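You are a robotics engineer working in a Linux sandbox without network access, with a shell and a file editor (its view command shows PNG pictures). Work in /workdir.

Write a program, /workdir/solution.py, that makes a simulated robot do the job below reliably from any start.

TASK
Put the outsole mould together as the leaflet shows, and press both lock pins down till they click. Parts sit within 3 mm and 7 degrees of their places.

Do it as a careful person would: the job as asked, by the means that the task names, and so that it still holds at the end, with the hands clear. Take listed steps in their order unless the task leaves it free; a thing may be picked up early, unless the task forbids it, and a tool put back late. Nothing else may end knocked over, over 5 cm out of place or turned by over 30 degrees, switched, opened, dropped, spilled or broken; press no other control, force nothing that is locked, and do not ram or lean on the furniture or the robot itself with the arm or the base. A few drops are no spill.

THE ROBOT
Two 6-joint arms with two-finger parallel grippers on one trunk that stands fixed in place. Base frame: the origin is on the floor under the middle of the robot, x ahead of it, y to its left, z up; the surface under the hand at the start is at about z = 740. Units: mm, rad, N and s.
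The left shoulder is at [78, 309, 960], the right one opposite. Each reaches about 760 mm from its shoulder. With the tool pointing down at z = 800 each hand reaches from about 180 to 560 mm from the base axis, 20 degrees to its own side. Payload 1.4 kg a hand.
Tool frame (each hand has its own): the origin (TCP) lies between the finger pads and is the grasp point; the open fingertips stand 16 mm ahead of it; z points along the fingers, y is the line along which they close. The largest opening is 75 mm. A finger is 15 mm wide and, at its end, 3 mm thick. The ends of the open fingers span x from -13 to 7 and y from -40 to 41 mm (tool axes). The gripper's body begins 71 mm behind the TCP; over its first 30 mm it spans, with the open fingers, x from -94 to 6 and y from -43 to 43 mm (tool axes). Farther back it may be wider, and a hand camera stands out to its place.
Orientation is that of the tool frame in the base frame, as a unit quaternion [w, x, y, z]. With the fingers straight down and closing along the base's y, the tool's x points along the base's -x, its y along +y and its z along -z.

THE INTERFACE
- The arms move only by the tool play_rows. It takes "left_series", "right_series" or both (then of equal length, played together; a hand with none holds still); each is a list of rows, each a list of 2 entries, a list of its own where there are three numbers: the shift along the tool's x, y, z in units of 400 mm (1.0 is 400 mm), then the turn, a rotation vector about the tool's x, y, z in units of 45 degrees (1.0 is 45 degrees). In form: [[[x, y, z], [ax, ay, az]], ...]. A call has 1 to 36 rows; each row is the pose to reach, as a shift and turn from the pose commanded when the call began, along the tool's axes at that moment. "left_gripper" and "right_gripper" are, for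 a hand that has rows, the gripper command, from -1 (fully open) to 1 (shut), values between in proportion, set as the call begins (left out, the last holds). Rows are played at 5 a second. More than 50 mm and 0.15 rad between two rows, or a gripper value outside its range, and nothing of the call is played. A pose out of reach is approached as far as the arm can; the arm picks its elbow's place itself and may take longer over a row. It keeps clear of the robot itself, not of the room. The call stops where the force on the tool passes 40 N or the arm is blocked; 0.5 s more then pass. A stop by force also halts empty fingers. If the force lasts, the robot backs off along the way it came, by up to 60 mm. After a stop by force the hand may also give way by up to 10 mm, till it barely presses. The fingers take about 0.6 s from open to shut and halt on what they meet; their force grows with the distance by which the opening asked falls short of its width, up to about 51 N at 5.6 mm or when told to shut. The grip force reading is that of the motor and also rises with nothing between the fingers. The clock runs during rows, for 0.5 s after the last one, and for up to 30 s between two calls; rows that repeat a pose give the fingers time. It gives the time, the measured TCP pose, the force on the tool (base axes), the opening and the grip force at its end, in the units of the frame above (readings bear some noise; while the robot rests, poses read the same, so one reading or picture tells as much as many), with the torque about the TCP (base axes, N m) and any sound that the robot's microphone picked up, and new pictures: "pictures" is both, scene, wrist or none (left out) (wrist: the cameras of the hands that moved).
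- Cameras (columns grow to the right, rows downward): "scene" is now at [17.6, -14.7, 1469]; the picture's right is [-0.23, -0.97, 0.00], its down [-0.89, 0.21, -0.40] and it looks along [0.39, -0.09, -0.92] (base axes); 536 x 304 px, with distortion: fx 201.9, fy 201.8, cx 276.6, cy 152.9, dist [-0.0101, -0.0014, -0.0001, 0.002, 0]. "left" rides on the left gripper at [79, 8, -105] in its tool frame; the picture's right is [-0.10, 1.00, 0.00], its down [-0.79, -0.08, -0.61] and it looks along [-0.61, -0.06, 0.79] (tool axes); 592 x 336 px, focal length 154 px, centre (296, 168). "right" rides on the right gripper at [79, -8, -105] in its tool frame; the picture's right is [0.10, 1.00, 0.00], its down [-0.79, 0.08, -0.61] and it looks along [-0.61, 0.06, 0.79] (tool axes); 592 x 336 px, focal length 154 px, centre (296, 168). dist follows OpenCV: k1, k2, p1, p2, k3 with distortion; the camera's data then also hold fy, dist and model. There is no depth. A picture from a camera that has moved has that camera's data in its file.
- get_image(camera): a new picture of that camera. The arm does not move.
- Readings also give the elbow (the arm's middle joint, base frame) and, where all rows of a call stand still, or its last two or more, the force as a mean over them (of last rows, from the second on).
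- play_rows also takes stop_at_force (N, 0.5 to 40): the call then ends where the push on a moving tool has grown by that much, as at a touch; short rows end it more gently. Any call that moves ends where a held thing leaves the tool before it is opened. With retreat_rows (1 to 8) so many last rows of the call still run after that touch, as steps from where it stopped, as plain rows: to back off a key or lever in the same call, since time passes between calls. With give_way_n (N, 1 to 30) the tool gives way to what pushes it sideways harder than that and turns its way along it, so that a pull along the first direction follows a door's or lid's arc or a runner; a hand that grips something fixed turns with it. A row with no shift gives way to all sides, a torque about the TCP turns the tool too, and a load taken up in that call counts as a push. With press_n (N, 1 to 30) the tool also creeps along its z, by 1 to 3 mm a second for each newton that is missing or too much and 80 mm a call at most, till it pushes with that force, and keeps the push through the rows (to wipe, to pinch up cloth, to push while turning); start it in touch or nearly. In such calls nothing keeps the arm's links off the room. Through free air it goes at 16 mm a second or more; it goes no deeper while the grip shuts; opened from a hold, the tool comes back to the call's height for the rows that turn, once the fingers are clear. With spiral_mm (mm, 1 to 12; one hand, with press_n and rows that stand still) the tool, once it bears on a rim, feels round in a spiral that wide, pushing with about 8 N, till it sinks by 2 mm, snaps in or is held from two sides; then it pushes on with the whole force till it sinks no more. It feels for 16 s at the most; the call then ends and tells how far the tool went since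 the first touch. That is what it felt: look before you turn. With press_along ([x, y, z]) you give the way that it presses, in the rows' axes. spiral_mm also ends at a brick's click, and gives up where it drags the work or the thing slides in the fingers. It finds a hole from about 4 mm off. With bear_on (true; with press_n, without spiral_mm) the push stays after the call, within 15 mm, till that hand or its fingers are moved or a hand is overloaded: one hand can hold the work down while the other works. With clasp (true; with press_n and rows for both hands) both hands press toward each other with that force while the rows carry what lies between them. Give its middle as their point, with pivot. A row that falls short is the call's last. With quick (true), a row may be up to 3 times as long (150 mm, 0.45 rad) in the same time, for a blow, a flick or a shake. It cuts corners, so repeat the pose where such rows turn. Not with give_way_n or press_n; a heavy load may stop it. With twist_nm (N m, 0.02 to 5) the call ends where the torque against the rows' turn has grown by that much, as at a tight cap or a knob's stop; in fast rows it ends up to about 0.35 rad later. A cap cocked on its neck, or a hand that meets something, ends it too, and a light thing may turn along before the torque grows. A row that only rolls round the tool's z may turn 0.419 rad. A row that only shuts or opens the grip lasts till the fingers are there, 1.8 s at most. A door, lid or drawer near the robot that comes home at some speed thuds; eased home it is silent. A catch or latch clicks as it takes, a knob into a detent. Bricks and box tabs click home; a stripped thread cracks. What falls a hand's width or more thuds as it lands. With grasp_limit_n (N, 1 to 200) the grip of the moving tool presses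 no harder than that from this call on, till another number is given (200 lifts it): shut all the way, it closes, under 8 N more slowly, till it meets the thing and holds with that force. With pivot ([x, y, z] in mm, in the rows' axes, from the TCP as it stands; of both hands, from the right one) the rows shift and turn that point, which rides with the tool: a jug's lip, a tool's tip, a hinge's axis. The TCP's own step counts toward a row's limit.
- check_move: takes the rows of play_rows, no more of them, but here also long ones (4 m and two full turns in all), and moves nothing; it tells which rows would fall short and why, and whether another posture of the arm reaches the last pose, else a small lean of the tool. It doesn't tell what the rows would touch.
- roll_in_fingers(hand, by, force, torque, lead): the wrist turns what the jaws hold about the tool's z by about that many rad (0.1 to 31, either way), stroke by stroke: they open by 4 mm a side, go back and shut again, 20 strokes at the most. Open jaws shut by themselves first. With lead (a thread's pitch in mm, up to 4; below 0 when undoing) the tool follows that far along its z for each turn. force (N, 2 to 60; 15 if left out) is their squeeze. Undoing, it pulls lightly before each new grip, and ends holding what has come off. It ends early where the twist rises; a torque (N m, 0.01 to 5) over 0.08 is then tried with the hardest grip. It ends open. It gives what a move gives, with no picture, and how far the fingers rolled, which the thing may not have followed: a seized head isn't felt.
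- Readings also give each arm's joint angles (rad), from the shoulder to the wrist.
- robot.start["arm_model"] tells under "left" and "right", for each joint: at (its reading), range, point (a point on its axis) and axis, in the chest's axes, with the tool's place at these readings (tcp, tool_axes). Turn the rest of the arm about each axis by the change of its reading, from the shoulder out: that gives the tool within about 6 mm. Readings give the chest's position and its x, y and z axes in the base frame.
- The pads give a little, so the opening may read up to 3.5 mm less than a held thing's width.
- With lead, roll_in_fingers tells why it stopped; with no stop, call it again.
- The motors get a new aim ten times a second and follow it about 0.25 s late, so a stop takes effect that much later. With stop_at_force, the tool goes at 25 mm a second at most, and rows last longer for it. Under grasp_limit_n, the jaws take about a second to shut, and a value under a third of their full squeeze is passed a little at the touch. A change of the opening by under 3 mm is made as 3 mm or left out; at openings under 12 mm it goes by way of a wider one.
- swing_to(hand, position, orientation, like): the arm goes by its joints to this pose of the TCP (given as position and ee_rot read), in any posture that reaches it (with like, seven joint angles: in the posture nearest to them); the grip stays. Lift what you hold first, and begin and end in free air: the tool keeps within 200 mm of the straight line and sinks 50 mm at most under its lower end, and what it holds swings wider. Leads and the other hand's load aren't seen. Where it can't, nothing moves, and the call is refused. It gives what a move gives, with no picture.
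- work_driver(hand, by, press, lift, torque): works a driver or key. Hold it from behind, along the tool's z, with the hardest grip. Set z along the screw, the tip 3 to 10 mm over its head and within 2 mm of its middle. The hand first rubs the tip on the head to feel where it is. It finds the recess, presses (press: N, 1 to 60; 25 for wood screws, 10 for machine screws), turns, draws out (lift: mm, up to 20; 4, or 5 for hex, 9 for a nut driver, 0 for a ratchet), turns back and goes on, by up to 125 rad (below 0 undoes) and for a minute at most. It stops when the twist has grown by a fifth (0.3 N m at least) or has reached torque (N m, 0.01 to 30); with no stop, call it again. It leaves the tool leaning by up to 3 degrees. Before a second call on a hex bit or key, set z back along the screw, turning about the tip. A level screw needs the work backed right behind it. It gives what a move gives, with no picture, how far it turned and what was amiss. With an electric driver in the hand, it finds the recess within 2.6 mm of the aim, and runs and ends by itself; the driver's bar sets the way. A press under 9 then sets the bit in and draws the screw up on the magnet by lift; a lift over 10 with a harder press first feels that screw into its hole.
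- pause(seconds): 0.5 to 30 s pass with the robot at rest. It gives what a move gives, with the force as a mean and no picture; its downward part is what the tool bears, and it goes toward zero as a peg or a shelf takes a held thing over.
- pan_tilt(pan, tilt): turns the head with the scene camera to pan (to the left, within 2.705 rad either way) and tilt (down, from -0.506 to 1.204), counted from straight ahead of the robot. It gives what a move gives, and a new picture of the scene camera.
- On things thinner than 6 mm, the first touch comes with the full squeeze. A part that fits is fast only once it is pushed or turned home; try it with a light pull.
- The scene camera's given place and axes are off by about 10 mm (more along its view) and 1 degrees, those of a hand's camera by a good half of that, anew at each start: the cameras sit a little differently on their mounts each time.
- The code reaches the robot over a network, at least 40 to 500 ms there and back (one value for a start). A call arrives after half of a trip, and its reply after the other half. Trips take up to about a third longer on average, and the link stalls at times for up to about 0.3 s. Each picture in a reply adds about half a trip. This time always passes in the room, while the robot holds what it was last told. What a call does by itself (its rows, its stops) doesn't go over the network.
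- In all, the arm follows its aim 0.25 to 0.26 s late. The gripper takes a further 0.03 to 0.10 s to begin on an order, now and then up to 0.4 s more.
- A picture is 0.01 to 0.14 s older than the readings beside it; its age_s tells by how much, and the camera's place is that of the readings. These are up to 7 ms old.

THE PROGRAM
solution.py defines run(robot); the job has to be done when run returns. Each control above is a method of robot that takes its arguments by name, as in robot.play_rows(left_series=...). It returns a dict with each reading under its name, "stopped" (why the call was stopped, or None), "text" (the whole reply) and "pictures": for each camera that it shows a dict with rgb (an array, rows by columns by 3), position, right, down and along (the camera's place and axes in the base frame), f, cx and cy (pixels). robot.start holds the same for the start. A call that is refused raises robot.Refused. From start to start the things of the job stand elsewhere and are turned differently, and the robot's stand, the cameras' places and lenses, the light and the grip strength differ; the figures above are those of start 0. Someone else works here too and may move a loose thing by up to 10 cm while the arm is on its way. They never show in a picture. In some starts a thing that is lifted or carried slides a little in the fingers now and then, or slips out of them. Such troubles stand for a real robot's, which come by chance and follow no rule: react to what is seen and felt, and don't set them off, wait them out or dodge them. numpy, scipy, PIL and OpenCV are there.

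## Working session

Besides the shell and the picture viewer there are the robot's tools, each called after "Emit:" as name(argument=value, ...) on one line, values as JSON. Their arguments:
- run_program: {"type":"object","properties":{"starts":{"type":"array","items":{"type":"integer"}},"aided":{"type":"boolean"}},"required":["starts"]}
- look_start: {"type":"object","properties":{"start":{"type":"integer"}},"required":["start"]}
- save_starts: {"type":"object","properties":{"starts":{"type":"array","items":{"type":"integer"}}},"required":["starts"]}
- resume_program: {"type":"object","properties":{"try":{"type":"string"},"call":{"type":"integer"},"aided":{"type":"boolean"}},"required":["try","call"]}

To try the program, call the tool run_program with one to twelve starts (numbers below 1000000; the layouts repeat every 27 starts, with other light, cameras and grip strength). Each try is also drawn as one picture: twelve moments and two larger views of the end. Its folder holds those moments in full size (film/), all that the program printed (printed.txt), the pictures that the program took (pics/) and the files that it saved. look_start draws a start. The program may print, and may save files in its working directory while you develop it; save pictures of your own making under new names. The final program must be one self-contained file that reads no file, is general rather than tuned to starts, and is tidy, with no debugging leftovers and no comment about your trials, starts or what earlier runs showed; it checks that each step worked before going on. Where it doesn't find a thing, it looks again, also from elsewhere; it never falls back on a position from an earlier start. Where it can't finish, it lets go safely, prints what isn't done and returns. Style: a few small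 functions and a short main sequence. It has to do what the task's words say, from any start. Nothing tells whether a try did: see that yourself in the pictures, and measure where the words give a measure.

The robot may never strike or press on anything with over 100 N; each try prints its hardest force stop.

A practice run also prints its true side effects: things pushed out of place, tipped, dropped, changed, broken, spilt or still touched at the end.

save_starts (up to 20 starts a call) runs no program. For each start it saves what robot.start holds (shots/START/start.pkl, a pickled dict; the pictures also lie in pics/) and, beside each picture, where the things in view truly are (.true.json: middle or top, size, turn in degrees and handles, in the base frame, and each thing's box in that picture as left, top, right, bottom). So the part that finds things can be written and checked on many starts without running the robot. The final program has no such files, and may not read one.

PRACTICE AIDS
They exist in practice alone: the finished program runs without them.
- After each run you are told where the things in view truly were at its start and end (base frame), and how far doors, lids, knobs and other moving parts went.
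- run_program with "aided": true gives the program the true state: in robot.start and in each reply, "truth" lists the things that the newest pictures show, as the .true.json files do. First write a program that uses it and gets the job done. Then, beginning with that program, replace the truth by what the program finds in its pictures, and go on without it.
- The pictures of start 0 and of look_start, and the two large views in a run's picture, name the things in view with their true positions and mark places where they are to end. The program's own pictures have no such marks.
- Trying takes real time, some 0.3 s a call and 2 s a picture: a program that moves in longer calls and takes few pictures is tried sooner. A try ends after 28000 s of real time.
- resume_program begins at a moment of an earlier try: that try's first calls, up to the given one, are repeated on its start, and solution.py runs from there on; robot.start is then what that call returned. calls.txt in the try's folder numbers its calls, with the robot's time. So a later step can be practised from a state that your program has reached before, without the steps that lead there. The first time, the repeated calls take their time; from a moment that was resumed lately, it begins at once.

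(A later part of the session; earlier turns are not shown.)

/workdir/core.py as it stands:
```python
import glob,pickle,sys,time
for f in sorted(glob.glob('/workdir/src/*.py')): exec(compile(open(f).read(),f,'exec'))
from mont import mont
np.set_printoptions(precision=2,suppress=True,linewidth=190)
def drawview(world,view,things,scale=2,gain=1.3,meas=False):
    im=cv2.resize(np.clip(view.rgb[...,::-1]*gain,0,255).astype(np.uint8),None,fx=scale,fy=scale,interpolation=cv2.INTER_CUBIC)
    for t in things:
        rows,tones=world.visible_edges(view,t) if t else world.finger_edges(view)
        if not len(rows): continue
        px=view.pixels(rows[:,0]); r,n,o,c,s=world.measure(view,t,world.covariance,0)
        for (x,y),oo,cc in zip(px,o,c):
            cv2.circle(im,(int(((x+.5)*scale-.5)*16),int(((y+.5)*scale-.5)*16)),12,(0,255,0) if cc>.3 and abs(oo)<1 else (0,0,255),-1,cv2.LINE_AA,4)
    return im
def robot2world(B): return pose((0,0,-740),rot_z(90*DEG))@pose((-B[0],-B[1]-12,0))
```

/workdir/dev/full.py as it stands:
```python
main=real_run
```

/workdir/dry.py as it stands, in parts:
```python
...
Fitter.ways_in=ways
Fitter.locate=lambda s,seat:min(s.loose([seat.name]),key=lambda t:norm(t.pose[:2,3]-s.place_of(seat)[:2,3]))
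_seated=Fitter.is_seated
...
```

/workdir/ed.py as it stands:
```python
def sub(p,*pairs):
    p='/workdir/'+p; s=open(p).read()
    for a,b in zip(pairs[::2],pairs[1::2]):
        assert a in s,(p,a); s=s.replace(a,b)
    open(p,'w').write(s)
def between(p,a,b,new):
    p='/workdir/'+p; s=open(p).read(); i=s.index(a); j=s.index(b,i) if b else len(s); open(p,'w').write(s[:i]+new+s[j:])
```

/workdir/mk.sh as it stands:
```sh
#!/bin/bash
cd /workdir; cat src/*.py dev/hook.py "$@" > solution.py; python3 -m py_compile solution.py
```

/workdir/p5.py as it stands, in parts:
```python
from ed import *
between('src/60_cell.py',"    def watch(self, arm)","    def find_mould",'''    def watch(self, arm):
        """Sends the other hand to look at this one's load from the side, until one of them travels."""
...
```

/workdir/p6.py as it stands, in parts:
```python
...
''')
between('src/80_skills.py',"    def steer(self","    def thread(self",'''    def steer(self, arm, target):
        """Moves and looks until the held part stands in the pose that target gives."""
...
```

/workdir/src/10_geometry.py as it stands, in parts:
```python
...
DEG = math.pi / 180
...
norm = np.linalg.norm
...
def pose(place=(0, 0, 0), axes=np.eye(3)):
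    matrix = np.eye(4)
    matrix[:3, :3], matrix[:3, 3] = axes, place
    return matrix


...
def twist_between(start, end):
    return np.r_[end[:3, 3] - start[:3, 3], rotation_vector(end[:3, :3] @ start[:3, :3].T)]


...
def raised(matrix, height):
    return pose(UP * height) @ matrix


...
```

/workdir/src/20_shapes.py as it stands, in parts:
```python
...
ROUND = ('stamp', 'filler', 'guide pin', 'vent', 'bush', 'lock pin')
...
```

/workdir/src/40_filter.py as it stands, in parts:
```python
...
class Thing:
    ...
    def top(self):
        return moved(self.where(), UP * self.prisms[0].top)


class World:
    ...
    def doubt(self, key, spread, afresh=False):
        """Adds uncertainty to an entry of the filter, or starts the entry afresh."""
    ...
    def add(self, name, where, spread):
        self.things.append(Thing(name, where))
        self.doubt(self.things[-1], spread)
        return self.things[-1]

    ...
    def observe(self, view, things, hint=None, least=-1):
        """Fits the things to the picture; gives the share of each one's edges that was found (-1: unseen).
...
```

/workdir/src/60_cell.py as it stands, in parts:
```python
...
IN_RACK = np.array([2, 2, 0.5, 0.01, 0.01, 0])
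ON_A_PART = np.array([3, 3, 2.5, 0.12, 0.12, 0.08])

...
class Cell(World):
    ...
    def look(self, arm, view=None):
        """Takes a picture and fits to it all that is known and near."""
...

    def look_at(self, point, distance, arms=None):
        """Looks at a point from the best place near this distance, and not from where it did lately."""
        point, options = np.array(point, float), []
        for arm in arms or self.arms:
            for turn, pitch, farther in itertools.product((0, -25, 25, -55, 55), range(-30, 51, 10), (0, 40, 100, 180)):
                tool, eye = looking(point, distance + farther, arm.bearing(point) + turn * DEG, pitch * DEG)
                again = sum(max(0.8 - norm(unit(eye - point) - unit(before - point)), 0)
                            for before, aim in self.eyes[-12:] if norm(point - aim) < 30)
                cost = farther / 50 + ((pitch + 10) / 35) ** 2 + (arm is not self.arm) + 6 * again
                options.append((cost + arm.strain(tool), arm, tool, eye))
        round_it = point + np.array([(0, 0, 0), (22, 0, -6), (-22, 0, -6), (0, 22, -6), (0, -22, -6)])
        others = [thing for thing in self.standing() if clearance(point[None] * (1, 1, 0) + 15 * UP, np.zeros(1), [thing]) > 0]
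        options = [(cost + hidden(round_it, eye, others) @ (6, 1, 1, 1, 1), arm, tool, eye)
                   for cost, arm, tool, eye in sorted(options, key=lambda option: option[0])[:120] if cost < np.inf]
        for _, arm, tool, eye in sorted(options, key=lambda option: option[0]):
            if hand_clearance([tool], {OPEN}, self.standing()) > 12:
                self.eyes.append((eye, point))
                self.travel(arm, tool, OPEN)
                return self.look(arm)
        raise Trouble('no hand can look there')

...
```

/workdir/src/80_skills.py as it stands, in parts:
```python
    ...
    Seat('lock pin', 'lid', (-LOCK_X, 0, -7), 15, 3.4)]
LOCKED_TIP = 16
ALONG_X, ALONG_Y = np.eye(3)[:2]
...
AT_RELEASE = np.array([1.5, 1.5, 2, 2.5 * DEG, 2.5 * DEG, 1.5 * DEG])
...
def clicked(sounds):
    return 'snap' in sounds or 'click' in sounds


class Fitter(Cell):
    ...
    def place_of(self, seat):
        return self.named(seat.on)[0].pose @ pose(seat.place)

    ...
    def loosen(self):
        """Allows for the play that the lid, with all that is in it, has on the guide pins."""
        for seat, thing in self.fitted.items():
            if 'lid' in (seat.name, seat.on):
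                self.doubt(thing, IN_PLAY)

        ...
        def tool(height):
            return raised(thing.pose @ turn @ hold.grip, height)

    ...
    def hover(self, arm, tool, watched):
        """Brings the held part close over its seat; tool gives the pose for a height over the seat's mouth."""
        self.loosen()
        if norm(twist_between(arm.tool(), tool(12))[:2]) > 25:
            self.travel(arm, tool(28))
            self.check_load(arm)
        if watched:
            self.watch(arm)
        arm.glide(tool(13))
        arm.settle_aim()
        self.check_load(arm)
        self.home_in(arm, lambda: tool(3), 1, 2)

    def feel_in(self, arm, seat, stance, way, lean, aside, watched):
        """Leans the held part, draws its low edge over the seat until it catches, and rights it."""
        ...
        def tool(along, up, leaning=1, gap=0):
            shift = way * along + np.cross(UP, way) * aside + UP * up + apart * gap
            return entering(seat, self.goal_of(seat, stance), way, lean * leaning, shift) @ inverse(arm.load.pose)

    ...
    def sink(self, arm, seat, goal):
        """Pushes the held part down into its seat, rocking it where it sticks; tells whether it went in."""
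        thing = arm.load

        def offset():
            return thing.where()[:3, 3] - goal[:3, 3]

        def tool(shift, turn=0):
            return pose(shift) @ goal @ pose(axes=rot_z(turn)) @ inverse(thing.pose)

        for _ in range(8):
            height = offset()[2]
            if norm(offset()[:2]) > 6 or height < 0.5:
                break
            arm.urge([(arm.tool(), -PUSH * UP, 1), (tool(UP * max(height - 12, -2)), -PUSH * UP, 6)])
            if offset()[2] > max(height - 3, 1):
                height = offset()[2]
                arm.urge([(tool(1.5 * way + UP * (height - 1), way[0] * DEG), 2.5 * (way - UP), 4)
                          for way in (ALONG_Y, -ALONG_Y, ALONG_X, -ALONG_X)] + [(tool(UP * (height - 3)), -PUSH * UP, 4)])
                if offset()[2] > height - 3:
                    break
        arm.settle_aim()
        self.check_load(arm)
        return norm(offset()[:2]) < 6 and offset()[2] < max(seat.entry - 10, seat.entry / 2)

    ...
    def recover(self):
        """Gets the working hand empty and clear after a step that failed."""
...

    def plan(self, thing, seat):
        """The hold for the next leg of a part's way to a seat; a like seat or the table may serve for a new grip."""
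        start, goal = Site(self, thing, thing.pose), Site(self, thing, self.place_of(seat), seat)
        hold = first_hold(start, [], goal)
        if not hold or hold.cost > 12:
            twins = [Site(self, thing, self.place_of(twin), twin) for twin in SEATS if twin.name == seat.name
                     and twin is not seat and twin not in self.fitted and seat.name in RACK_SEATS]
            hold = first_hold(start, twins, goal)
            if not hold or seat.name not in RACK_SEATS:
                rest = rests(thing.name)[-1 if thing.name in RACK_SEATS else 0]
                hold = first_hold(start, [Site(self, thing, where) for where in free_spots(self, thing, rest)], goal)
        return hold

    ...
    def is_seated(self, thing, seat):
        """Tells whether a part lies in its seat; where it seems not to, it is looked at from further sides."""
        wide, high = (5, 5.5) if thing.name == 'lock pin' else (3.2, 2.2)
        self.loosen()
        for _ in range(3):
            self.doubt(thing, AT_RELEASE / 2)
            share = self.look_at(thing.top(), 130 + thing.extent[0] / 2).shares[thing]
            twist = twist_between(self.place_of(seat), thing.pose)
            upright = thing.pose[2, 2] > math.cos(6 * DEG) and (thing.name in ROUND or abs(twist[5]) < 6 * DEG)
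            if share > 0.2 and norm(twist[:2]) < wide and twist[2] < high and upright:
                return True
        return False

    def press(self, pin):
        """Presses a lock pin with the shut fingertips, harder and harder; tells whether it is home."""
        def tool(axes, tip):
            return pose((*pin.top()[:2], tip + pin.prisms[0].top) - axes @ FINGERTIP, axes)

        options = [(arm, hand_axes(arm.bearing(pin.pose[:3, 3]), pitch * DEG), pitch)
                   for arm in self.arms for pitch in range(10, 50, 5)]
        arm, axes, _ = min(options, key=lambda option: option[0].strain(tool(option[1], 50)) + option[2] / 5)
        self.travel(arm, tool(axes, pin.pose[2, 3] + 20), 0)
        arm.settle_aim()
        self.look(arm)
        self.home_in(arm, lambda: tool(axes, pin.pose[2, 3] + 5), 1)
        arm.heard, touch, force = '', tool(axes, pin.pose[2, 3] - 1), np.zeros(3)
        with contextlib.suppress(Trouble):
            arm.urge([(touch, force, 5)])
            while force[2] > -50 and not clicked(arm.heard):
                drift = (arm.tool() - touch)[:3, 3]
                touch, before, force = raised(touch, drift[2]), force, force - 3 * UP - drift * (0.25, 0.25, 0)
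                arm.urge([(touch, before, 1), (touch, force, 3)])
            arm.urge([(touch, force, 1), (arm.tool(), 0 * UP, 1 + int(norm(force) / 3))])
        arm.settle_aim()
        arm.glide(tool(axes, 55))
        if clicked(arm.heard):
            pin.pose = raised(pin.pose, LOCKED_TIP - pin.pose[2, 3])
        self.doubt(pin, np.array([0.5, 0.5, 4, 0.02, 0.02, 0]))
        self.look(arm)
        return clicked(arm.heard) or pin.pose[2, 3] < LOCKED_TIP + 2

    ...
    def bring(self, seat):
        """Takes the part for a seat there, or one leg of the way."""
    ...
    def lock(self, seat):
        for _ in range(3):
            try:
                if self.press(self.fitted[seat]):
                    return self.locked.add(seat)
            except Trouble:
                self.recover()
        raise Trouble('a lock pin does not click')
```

View /workdir/runs/061_start4/o0073.jpg

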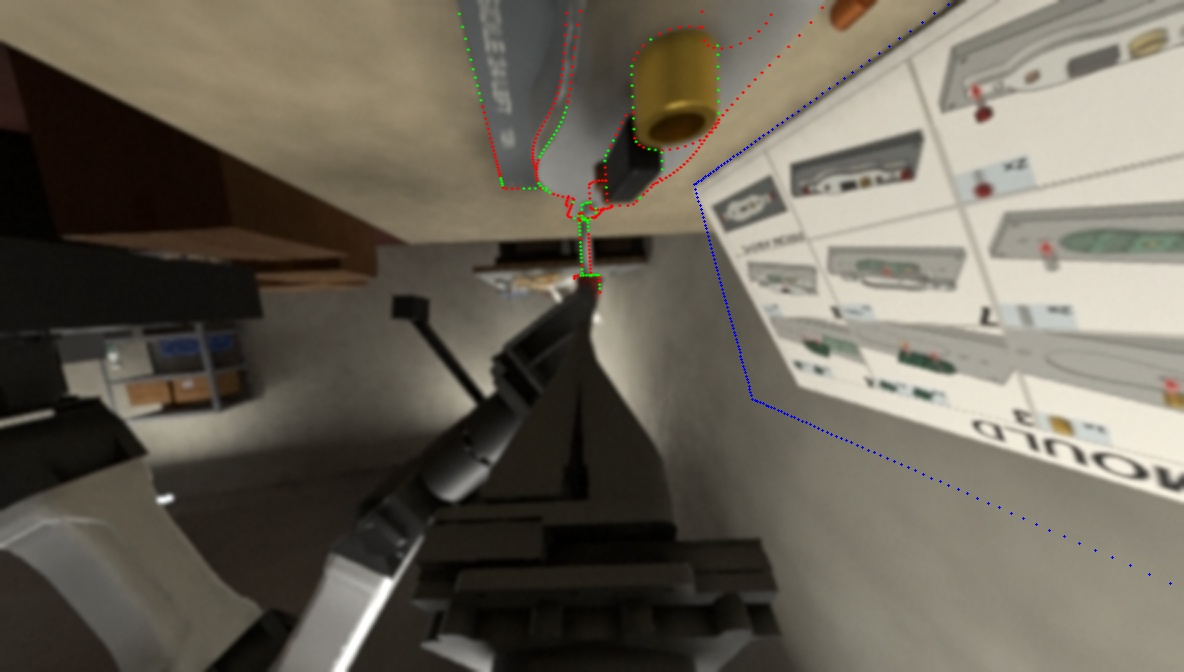

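```bash
cd /workdir && python3 - <<'E'
from ed import *
sub('src/60_cell.py','''    def look_at(self, point, distance, arms=None):''','''    def reconsider(self, view, thing, where):
        """Takes a thing to stand at another pose if that fits the picture better."""
        before = thing.pose, self.covariance.copy()
        thing.pose = where
        self.doubt(thing, ABOUT, afresh=True)
        (share,), kept = self.observe(view, [thing], least=max(view.shares[thing] + 0.1, 0.3))
        if kept:
            view.shares[thing] = share
        else:
            thing.pose, self.covariance = before

    def look_at(self, point, distance, arms=None):''',
'''ON_A_PART =''','''ABOUT = np.array([1, 1, 1, 1.5 * DEG, 1.5 * DEG, 1 * DEG])
ON_A_PART =''')
between('src/80_skills.py',"        self.loosen()\n        for _ in range(3):\n            self.doubt(thing, AT_RELEASE / 2)","    def press",'''        self.loosen()
        for _ in range(3):
            self.doubt(thing, ABOUT)
            view = self.look_at(thing.top(), 130 + thing.extent[0] / 2)
            self.reconsider(view, thing, self.place_of(seat))
            twist = twist_between(self.place_of(seat), thing.pose)
            upright = thing.pose[2, 2] > math.cos(askew) and (thing.name in ROUND or abs(twist[5]) < askew)
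            if view.shares[thing] > 0.2 and norm(twist[:2]) < wide and twist[2] < high and upright:
                return True
        return False

''')
sub('src/80_skills.py',"wide, high = (5, 5.5) if thing.name == 'lock pin' else (3.2, 2.2)","wide, high, askew = (5, 5.5, 10 * DEG) if thing.name == 'lock pin' else (3.2, 2.2, 6 * DEG)",
"tool(axes, pin.pose[2, 3] + 5), 1)","tool(axes, pin.pose[2, 3] + 7), 1)",
'''        if clicked(arm.heard):
            pin.pose = raised(pin.pose, LOCKED_TIP - pin.pose[2, 3])
        self.doubt(pin, np.array([0.5, 0.5, 4, 0.02, 0.02, 0]))
        self.look(arm)
''','''        pin.pose = pose((*pin.pose[:2, 3], LOCKED_TIP if clicked(arm.heard) else STOPPED_TIP))
        self.doubt(pin, 2 * ABOUT)
        self.reconsider(self.look(arm), pin, pose((*pin.pose[:2, 3], LOCKED_TIP)))
''',"LOCKED_TIP = 16","STOPPED_TIP, LOCKED_TIP = 35, 16",
'''        for _ in range(8):
            try:
                self.bring(seat)
            except Trouble:
                self.recover()
            if seat in self.fitted:
                return
''','''        for _ in range(8):
            self.attempt(self.bring, seat)
            if seat in self.fitted:
                return
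''','''            try:
                if self.press(self.fitted[seat]):
                    return self.locked.add(seat)
            except Trouble:
                self.recover()
''','''            if self.attempt(self.press, self.fitted[seat]):
                return self.locked.add(seat)
''','''    def plan(self, thing, seat):''','''    def attempt(self, step, *arguments):
        """Gives the result of a step, or None, with the hand empty and clear again, if it fails."""
        with contextlib.suppress(Trouble):
            return step(*arguments)
        for _ in range(2):
            with contextlib.suppress(Trouble):
                return self.recover()
        return self.recover()

    def plan(self, thing, seat):''')
E
python3 dry.py all 1 2 2>&1 | tail -5; ./mk.sh dev/full.py
```

```text
                  ~~~~~~~~~~~~~~~~~~^^^^^^^^^^^^^
  File "/workdir/src/40_filter.py", line 176, in visible_edges
    seen &= view.shows(rows[:, 0])
            ^^^^^^^^^^
AttributeError: 'types.SimpleNamespace' object has no attribute 'shows'
```

```bash
cd /workdir && python3 - <<'E'
from ed import *
sub('dry.py',"Fitter.locate=","Cell.reconsider=lambda *a:None\nFitter.locate=")
E
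python3 dry.py all 1 2 2>&1 | tail -5; ./mk.sh dev/full.py
```

```text
1 [547 -89] arc r45/45c11 q-1.1 | hee r35/35c9 | bal r-15/-15c9 | toe r30/30c10 | fil r30/30c5 q-1.1 | gui l55/55c12 L12 q-1.1 | gui l35/35c5 q-0.8 | fra r25/25c7 L12 | lid l10/10c7>[ -70 -165] r25/25c4 L12 q-1.1 | bus l40/40c6 q-0.9 | ven r45/45c8 | ven l35/35c7 q-1.1 | loc l0/0c14>[ -24 -193](8s) o32w20t0.0 r-35/55c8 o32w20t-0.0 q-0.9 | loc l-25/65c14(6s) o32w20t0.3
2 [497 110] sta r40/40c6 L12 q-1.0 | arc r45/45c9 L12 q-1.1 | hee r0/0c10>[ 140 -220](13s) l-5/-5c6 q-1.0 | bal r35/35c11 q-1.1 | toe r35/35c11 q-1.1 | fil r45/45c8 L12 q-1.1 | gui l25/25c3 q-0.8 | gui l25/25c3 q-0.8 | fra l0/0c7 | lid l15/15c4 L12 | bus l10/10c3 | ven l20/20c3 q-0.9 | ven l10/10c4 | loc l15/15c15>[-210 -217](6s) o19w7t0.0 l-35/55c8 o32w20t0.0 | loc l-35/55c8 o32w20t0.0 q-0.9
```

Emit:
run_program(starts=[8,9,10,11,12,13], aided=true)

```text
start 8: the program ran to its end; ended at 1308 s after 394 calls; force stops 0; side effects: none; picture: runs/062_start8/film.png
truly, at the start (base frame, mm): heel tread plate middle [263.0, -270.0, 752.0], turned 139.0 degrees; arch tread plate middle [440.0, -178.0, 747.0], turned 11.0 degrees; ball tread plate middle [547.0, 8.0, 747.0], turned -173.0 degrees; toe tread plate middle [464.0, -324.0, 747.0], turned -40.0 degrees; size stamp middle [300.0, -184.0, 750.0], turned 56.0 degrees; heel filler middle [329.0, -231.0, 745.0], turned -121.0 degrees; mould frame middle [301.0, 21.0, 751.0], turned -108.0 degrees; mould lid middle [356.0, 265.0, 755.0], turned 2.0 degrees; guide pin middle [517.0, 335.0, 782.0], turned -90.0 degrees; air vent middle [303.0, 335.0, 776.0], turned -90.0 degrees; guide pin middle [477.0, 335.0, 782.0], turned -90.0 degrees; air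 vent middle [269.0, 335.0, 776.0], turned -90.0 degrees; pouring bush middle [343.0, 335.0, 779.0], turned -90.0 degrees; lock pin middle [458.0, 441.0, 750.0], turned -133.0 degrees; lock pin middle [542.0, 143.0, 750.0], turned -82.0 degrees; yellow sandal middle [327.0, 595.0, 760.0], turned -5.0 degrees
truly, at the end (base frame, mm): heel tread plate middle [227.0, 82.0, 752.0], turned -90.0 degrees; arch tread plate middle [448.0, 20.0, 770.0], turned -89.0 degrees; ball tread plate middle [547.0, 8.0, 747.0], turned -173.0 degrees; toe tread plate middle [464.0, -324.0, 747.0], turned -40.0 degrees; heel filler middle [329.0, -231.0, 745.0], turned -121.0 degrees; mould frame middle [301.0, 21.0, 751.0], turned -108.0 degrees; mould lid middle [356.0, 265.0, 755.0], turned 2.0 degrees; guide pin middle [517.0, 335.0, 782.0], turned -90.0 degrees; air vent middle [303.0, 335.0, 776.0], turned -90.0 degrees; guide pin middle [477.0, 335.0, 782.0], turned -90.0 degrees; air vent middle [269.0, 335.0, 776.0], turned -90.0 degrees; pouring bush middle [343.0, 335.0, 779.0], turned -90.0 degrees; lock pin middle [458.0, 441.0, 750.0], turned -133.0 degrees; lock pin middle [542.0, 143.0, 750.0], turned -82.0 degrees; yellow sandal middle [327.0, 595.0, 760.0], turned -5.0 degrees; buckle pack middle [477.0, 595.0, 751.0], turned -82.0 degrees
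truly, parts that move: shoe box lid flap turns from 90 (shut) to 0 (open) degrees: 0 at the start, 0 to 0 on the way, 0 at the end; shoe box right lid wing turns from 90 (shut) to 0 (open) degrees: 0 at the start, 0 to 0 on the way, 0 at the end
Not finished, as the heel is not in its place. Not in place: heel, ball, toe, filler, guide pin, guide pin, frame, lid, bush, vent, vent, lock pin, lock pin. Lock pins not pressed home: 2.

start 9: the program ran to its end; ended at 2069 s after 856 calls; force stops 0; side effects: none; picture: runs/062_start9/film.png
truly, at the start (base frame, mm): heel tread plate middle [499.0, -316.0, 752.0], turned -119.0 degrees; arch tread plate middle [626.0, -303.0, 747.0], turned -26.0 degrees; ball tread plate middle [598.0, -213.0, 747.0], turned 155.0 degrees; toe tread plate middle [426.0, -215.0, 747.0], turned -171.0 degrees; heel filler middle [353.0, -169.0, 745.0], turned -159.0 degrees; mould frame middle [407.0, 10.0, 751.0], turned -90.0 degrees; mould lid middle [503.0, 221.0, 755.0], turned 5.0 degrees; guide pin middle [617.0, 335.0, 782.0], turned -90.0 degrees; air vent middle [403.0, 335.0, 776.0], turned -90.0 degrees; guide pin middle [577.0, 335.0, 782.0], turned -90.0 degrees; air vent middle [369.0, 335.0, 776.0], turned -90.0 degrees; pouring bush middle [443.0, 335.0, 779.0], turned -90.0 degrees; lock pin middle [477.0, 102.0, 750.0], turned 8.0 degrees; lock pin middle [324.0, 310.0, 750.0], turned 140.0 degrees; yellow sandal middle [427.0, 595.0, 760.0], turned -5.0 degrees; shoe box lid flap middle [502.0, 680.0, 741.0], turned to 0.0 degrees (shut 90.0, open 0.0)
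truly, at the end (base frame, mm): mould frame middle [547.0, 10.0, 779.0], turned -90.0 degrees; mould lid middle [547.0, 9.0, 805.0], turned -90.0 degrees; air vent middle [668.0, -2.0, 750.0], turned -33.0 degrees; guide pin middle [547.0, -84.0, 780.0], turned -146.0 degrees; air vent middle [368.0, 361.0, 746.0], turned 91.0 degrees; pouring bush middle [548.0, 45.0, 803.0], turned -151.0 degrees; lock pin middle [549.0, -110.0, 810.0], turned -121.0 degrees; lock pin middle [548.0, 126.0, 813.0], turned -123.0 degrees; yellow sandal middle [427.0, 595.0, 760.0], turned -5.0 degrees; shoe box lid flap middle [502.0, 680.0, 741.0], turned to 0.0 degrees (shut 90.0, open 0.0); buckle pack middle [577.0, 595.0, 751.0], turned -82.0 degrees; shoe box right lid wing middle [381.0, 773.0, 741.0], turned to 0.0 degrees (shut 90.0, open 0.0)
truly, parts that move: shoe box lid flap turns from 90 (shut) to 0 (open) degrees: 0 at the start, 0 to 0 on the way, 0 at the end; shoe box right lid wing turns from 90 (shut) to 0 (open) degrees: 0 at the start, 0 to 0 on the way, 0 at the end; shoe box left lid wing turns from 90 (shut) to 0 (open) degrees: 0 at the start, 0 to 0 on the way, 0 at the end; shoe box lid turns from 90 (shut) to 0 (open) degrees: 0 at the start, 0 to 0 on the way, 0 at the end
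Not finished, as the vent is not in its place. Not in place: vent. Lock pins not pressed home: 2.

start 10: the simulator could not run this start; take another

start 11: the program ran to its end; ended at 5168 s after 2038 calls; force stops 0; side effects: none; picture: runs/062_start11/film.png
truly, at the start (base frame, mm): heel tread plate middle [714.0, -195.0, 752.0], turned -29.0 degrees; arch tread plate middle [369.0, -265.0, 747.0], turned 46.0 degrees; ball tread plate middle [494.0, -269.0, 747.0], turned 24.0 degrees; toe tread plate middle [571.0, -172.0, 747.0], turned -21.0 degrees; heel filler middle [422.0, -373.0, 745.0], turned -107.0 degrees; mould frame middle [426.0, -48.0, 751.0], turned -69.0 degrees; mould lid middle [517.0, 313.0, 755.0], turned 2.0 degrees; guide pin middle [617.0, 385.0, 782.0], turned -90.0 degrees; guide pin middle [577.0, 385.0, 782.0], turned -90.0 degrees; air vent middle [369.0, 385.0, 776.0], turned -90.0 degrees; pouring bush middle [443.0, 385.0, 779.0], turned -90.0 degrees; lock pin middle [364.0, 509.0, 750.0], turned -175.0 degrees; lock pin middle [569.0, 234.0, 750.0], turned -90.0 degrees; yellow sandal middle [427.0, 645.0, 760.0], turned -5.0 degrees; shoe box lid flap middle [502.0, 730.0, 741.0], turned to 0.0 degrees (shut 90.0, open 0.0); shoe box right lid wing middle [381.0, 823.0, 741.0], turned to 0.0 degrees (shut 90.0, open 0.0)
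truly, at the end (base frame, mm): mould frame middle [546.0, 60.0, 779.0], turned -90.0 degrees; mould lid middle [546.0, 60.0, 805.0], turned -90.0 degrees; guide pin middle [547.0, 154.0, 780.0], turned -123.0 degrees; air vent middle [546.0, 1.0, 800.0], turned -135.0 degrees; guide pin middle [547.0, -34.0, 780.0], turned -124.0 degrees; air vent middle [623.0, 114.0, 746.0], turned -83.0 degrees; pouring bush middle [546.0, 95.0, 803.0], turned -164.0 degrees; lock pin middle [545.0, 178.0, 813.0], turned 179.0 degrees; lock pin middle [545.0, -59.0, 813.0], turned 172.0 degrees; yellow sandal middle [427.0, 645.0, 760.0], turned -5.0 degrees; buckle pack middle [577.0, 645.0, 751.0], turned -82.0 degrees
truly, parts that move: shoe box lid flap turns from 90 (shut) to 0 (open) degrees: 0 at the start, 0 to 0 on the way, 0 at the end; shoe box right lid wing turns from 90 (shut) to 0 (open) degrees: 0 at the start, 0 to 0 on the way, 0 at the end; shoe box left lid wing turns from 90 (shut) to 0 (open) degrees: 0 at the start, 0 to 0 on the way, 0 at the end; shoe box lid turns from 90 (shut) to 0 (open) degrees: 0 at the start, 0 to 0 on the way, 0 at the end; shoe box right back ear turns from 90 (shut) to 0 (open) degrees: 0 at the start, 0 to 0 on the way, 0 at the end
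Not finished, as the vent is not in its place. Not in place: vent. Lock pins not pressed home: 2.

start 12: the program ran to its end; ended at 1989 s after 764 calls; force stops 0; side effects: none; picture: runs/062_start12/film.png
truly, at the start (base frame, mm): heel tread plate middle [645.0, -183.0, 752.0], turned 101.0 degrees; arch tread plate middle [553.0, -162.0, 747.0], turned -21.0 degrees; ball tread plate middle [642.0, 41.0, 747.0], turned 75.0 degrees; toe tread plate middle [473.0, -168.0, 747.0], turned -172.0 degrees; size stamp middle [570.0, -261.0, 750.0], turned -20.0 degrees; heel filler middle [630.0, -289.0, 745.0], turned -98.0 degrees; mould frame middle [443.0, 57.0, 751.0], turned 95.0 degrees; mould lid middle [536.0, 306.0, 755.0], turned -11.0 degrees; guide pin middle [617.0, 435.0, 782.0], turned -90.0 degrees; air vent middle [403.0, 435.0, 776.0], turned -90.0 degrees; guide pin middle [577.0, 435.0, 782.0], turned -90.0 degrees; air vent middle [369.0, 435.0, 776.0], turned -90.0 degrees; pouring bush middle [443.0, 435.0, 779.0], turned -90.0 degrees; lock pin middle [340.0, 123.0, 750.0], turned -110.0 degrees; lock pin middle [350.0, 277.0, 750.0], turned 102.0 degrees; yellow sandal middle [427.0, 695.0, 760.0], turned -5.0 degrees
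truly, at the end (base frame, mm): heel tread plate middle [548.0, 163.0, 775.0], turned -90.0 degrees; arch tread plate middle [548.0, 120.0, 770.0], turned -89.0 degrees; ball tread plate middle [547.0, 85.0, 770.0], turned -89.0 degrees; toe tread plate middle [547.0, 51.0, 770.0], turned -88.0 degrees; size stamp middle [548.0, 120.0, 766.0], turned 31.0 degrees; heel filler middle [547.0, 164.0, 783.0], turned -54.0 degrees; mould frame middle [443.0, 57.0, 751.0], turned 95.0 degrees; mould lid middle [536.0, 306.0, 755.0], turned -11.0 degrees; guide pin middle [617.0, 435.0, 782.0], turned -83.0 degrees; guide pin middle [547.0, 16.0, 780.0], turned -134.0 degrees; pouring bush middle [443.0, 435.0, 779.0], turned -90.0 degrees; lock pin middle [340.0, 123.0, 750.0], turned -110.0 degrees; lock pin middle [350.0, 277.0, 750.0], turned 102.0 degrees; yellow sandal middle [427.0, 695.0, 760.0], turned -5.0 degrees
truly, parts that move: shoe box lid flap turns from 90 (shut) to 0 (open) degrees: 0 at the start, 0 to 0 on the way, 0 at the end; shoe box left lid wing turns from 90 (shut) to 0 (open) degrees: 0 at the start, 0 to 0 on the way, 0 at the end; shoe box lid turns from 90 (shut) to 0 (open) degrees: 0 at the start, 0 to 0 on the way, 0 at the end
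Not finished, as the guide pin is not in its place. Not in place: guide pin, frame, lid, bush, vent, vent, lock pin, lock pin. Lock pins not pressed home: 2.

start 13: the program ran to its end; ended at 2915 s after 1331 calls; force stops 0; side effects: none; picture: runs/062_start13/film.png
truly, at the start (base frame, mm): heel tread plate middle [601.0, -267.0, 752.0], turned -9.0 degrees; arch tread plate middle [470.0, -153.0, 747.0], turned 35.0 degrees; ball tread plate middle [393.0, -174.0, 747.0], turned 27.0 degrees; toe tread plate middle [587.0, -328.0, 747.0], turned -85.0 degrees; size stamp middle [420.0, -373.0, 750.0], turned -57.0 degrees; heel filler middle [533.0, -230.0, 745.0], turned -147.0 degrees; mould frame middle [304.0, 60.0, 751.0], turned -108.0 degrees; mould lid middle [436.0, 504.0, 755.0], turned 169.0 degrees; guide pin middle [517.0, 385.0, 782.0], turned -90.0 degrees; air vent middle [303.0, 385.0, 776.0], turned -90.0 degrees; guide pin middle [477.0, 385.0, 782.0], turned -90.0 degrees; air vent middle [269.0, 385.0, 776.0], turned -90.0 degrees; pouring bush middle [343.0, 385.0, 779.0], turned -90.0 degrees; lock pin middle [246.0, 510.0, 750.0], turned -167.0 degrees; lock pin middle [607.0, 340.0, 750.0], turned 18.0 degrees
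truly, at the end (base frame, mm): mould frame middle [446.0, 60.0, 779.0], turned -90.0 degrees; mould lid middle [446.0, 59.0, 805.0], turned -90.0 degrees; guide pin middle [447.0, 154.0, 780.0], turned -124.0 degrees; air vent middle [446.0, 1.0, 800.0], turned -149.0 degrees; guide pin middle [447.0, -34.0, 780.0], turned -146.0 degrees; air vent middle [447.0, 125.0, 800.0], turned 167.0 degrees; pouring bush middle [446.0, 95.0, 803.0], turned -180.0 degrees; lock pin middle [447.0, 179.0, 786.0], turned 152.0 degrees; lock pin middle [447.0, -59.0, 786.0], turned 167.0 degrees; yellow sandal middle [327.0, 645.0, 760.0], turned -5.0 degrees; buckle pack middle [477.0, 645.0, 751.0], turned -82.0 degrees; shoe box lid flap middle [402.0, 730.0, 741.0], turned to 0.0 degrees (shut 90.0, open 0.0)
truly, parts that move: shoe box lid flap turns from 90 (shut) to 0 (open) degrees: 0 at the start, 0 to 0 on the way, 0 at the end; shoe box lid turns from 90 (shut) to 0 (open) degrees: 0 at the start, 0 to 0 on the way, 0 at the end; shoe box right lid wing turns from 90 (shut) to 0 (open) degrees: 0 at the start, 0 to 0 on the way, 0 at the end
```

```bash
cd /workdir; ls; wc -l src/*.py; ls runs | tail -12
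```

```text
__pycache__
an.py
cal1.py
cal2.py
cal3.py
ch.py
core.py
cr.py
d1.txt
d2.txt
dev
dry.py
e.py
ed.py
fing.py
fitbase.py
gp.py
hop.py
jl.py
kin.py
kin2.py
kk.py
launch.py
lg.sh
mk.sh
mont.py
ortho.py
p1.py
p2.py
p3.py
p4.py
p5.py
p6.py
par.sh
pics
pl.py
rect.py
replay.py
res.py
res2.py
rp.py
runs
shots
sn.py
solution.py
src
src_bak1
src_bak2
src_bak3
src_bak4
start0
t1.py
t10.py
t11.py
t12.py
t13.py
t14.py
t15.py
t16.py
t17.py
t18.py
t19.py
t2.py
t20.py
t21.py
t22.py
t23.py
t24.py
t25.py
t26.py
t27.py
t3.py
t4.py
t5.py
t6.py
t7.py
t8.py
t9.py
t_drag.py
t_gap.py
t_refit.py
tl.py
tr.py
trk.py
v
  153 src/10_geometry.py
  176 src/20_shapes.py
  201 src/30_vision.py
  284 src/40_filter.py
  204 src/50_arm.py
  279 src/60_cell.py
  194 src/70_plan.py
  440 src/80_skills.py
   29 src/90_main.py
 1960 total
056_start0
057_start2
058_start2
059_start2
060_start2
061_start4
062_start10
062_start11
062_start12
062_start13
062_start8
062_start9
```

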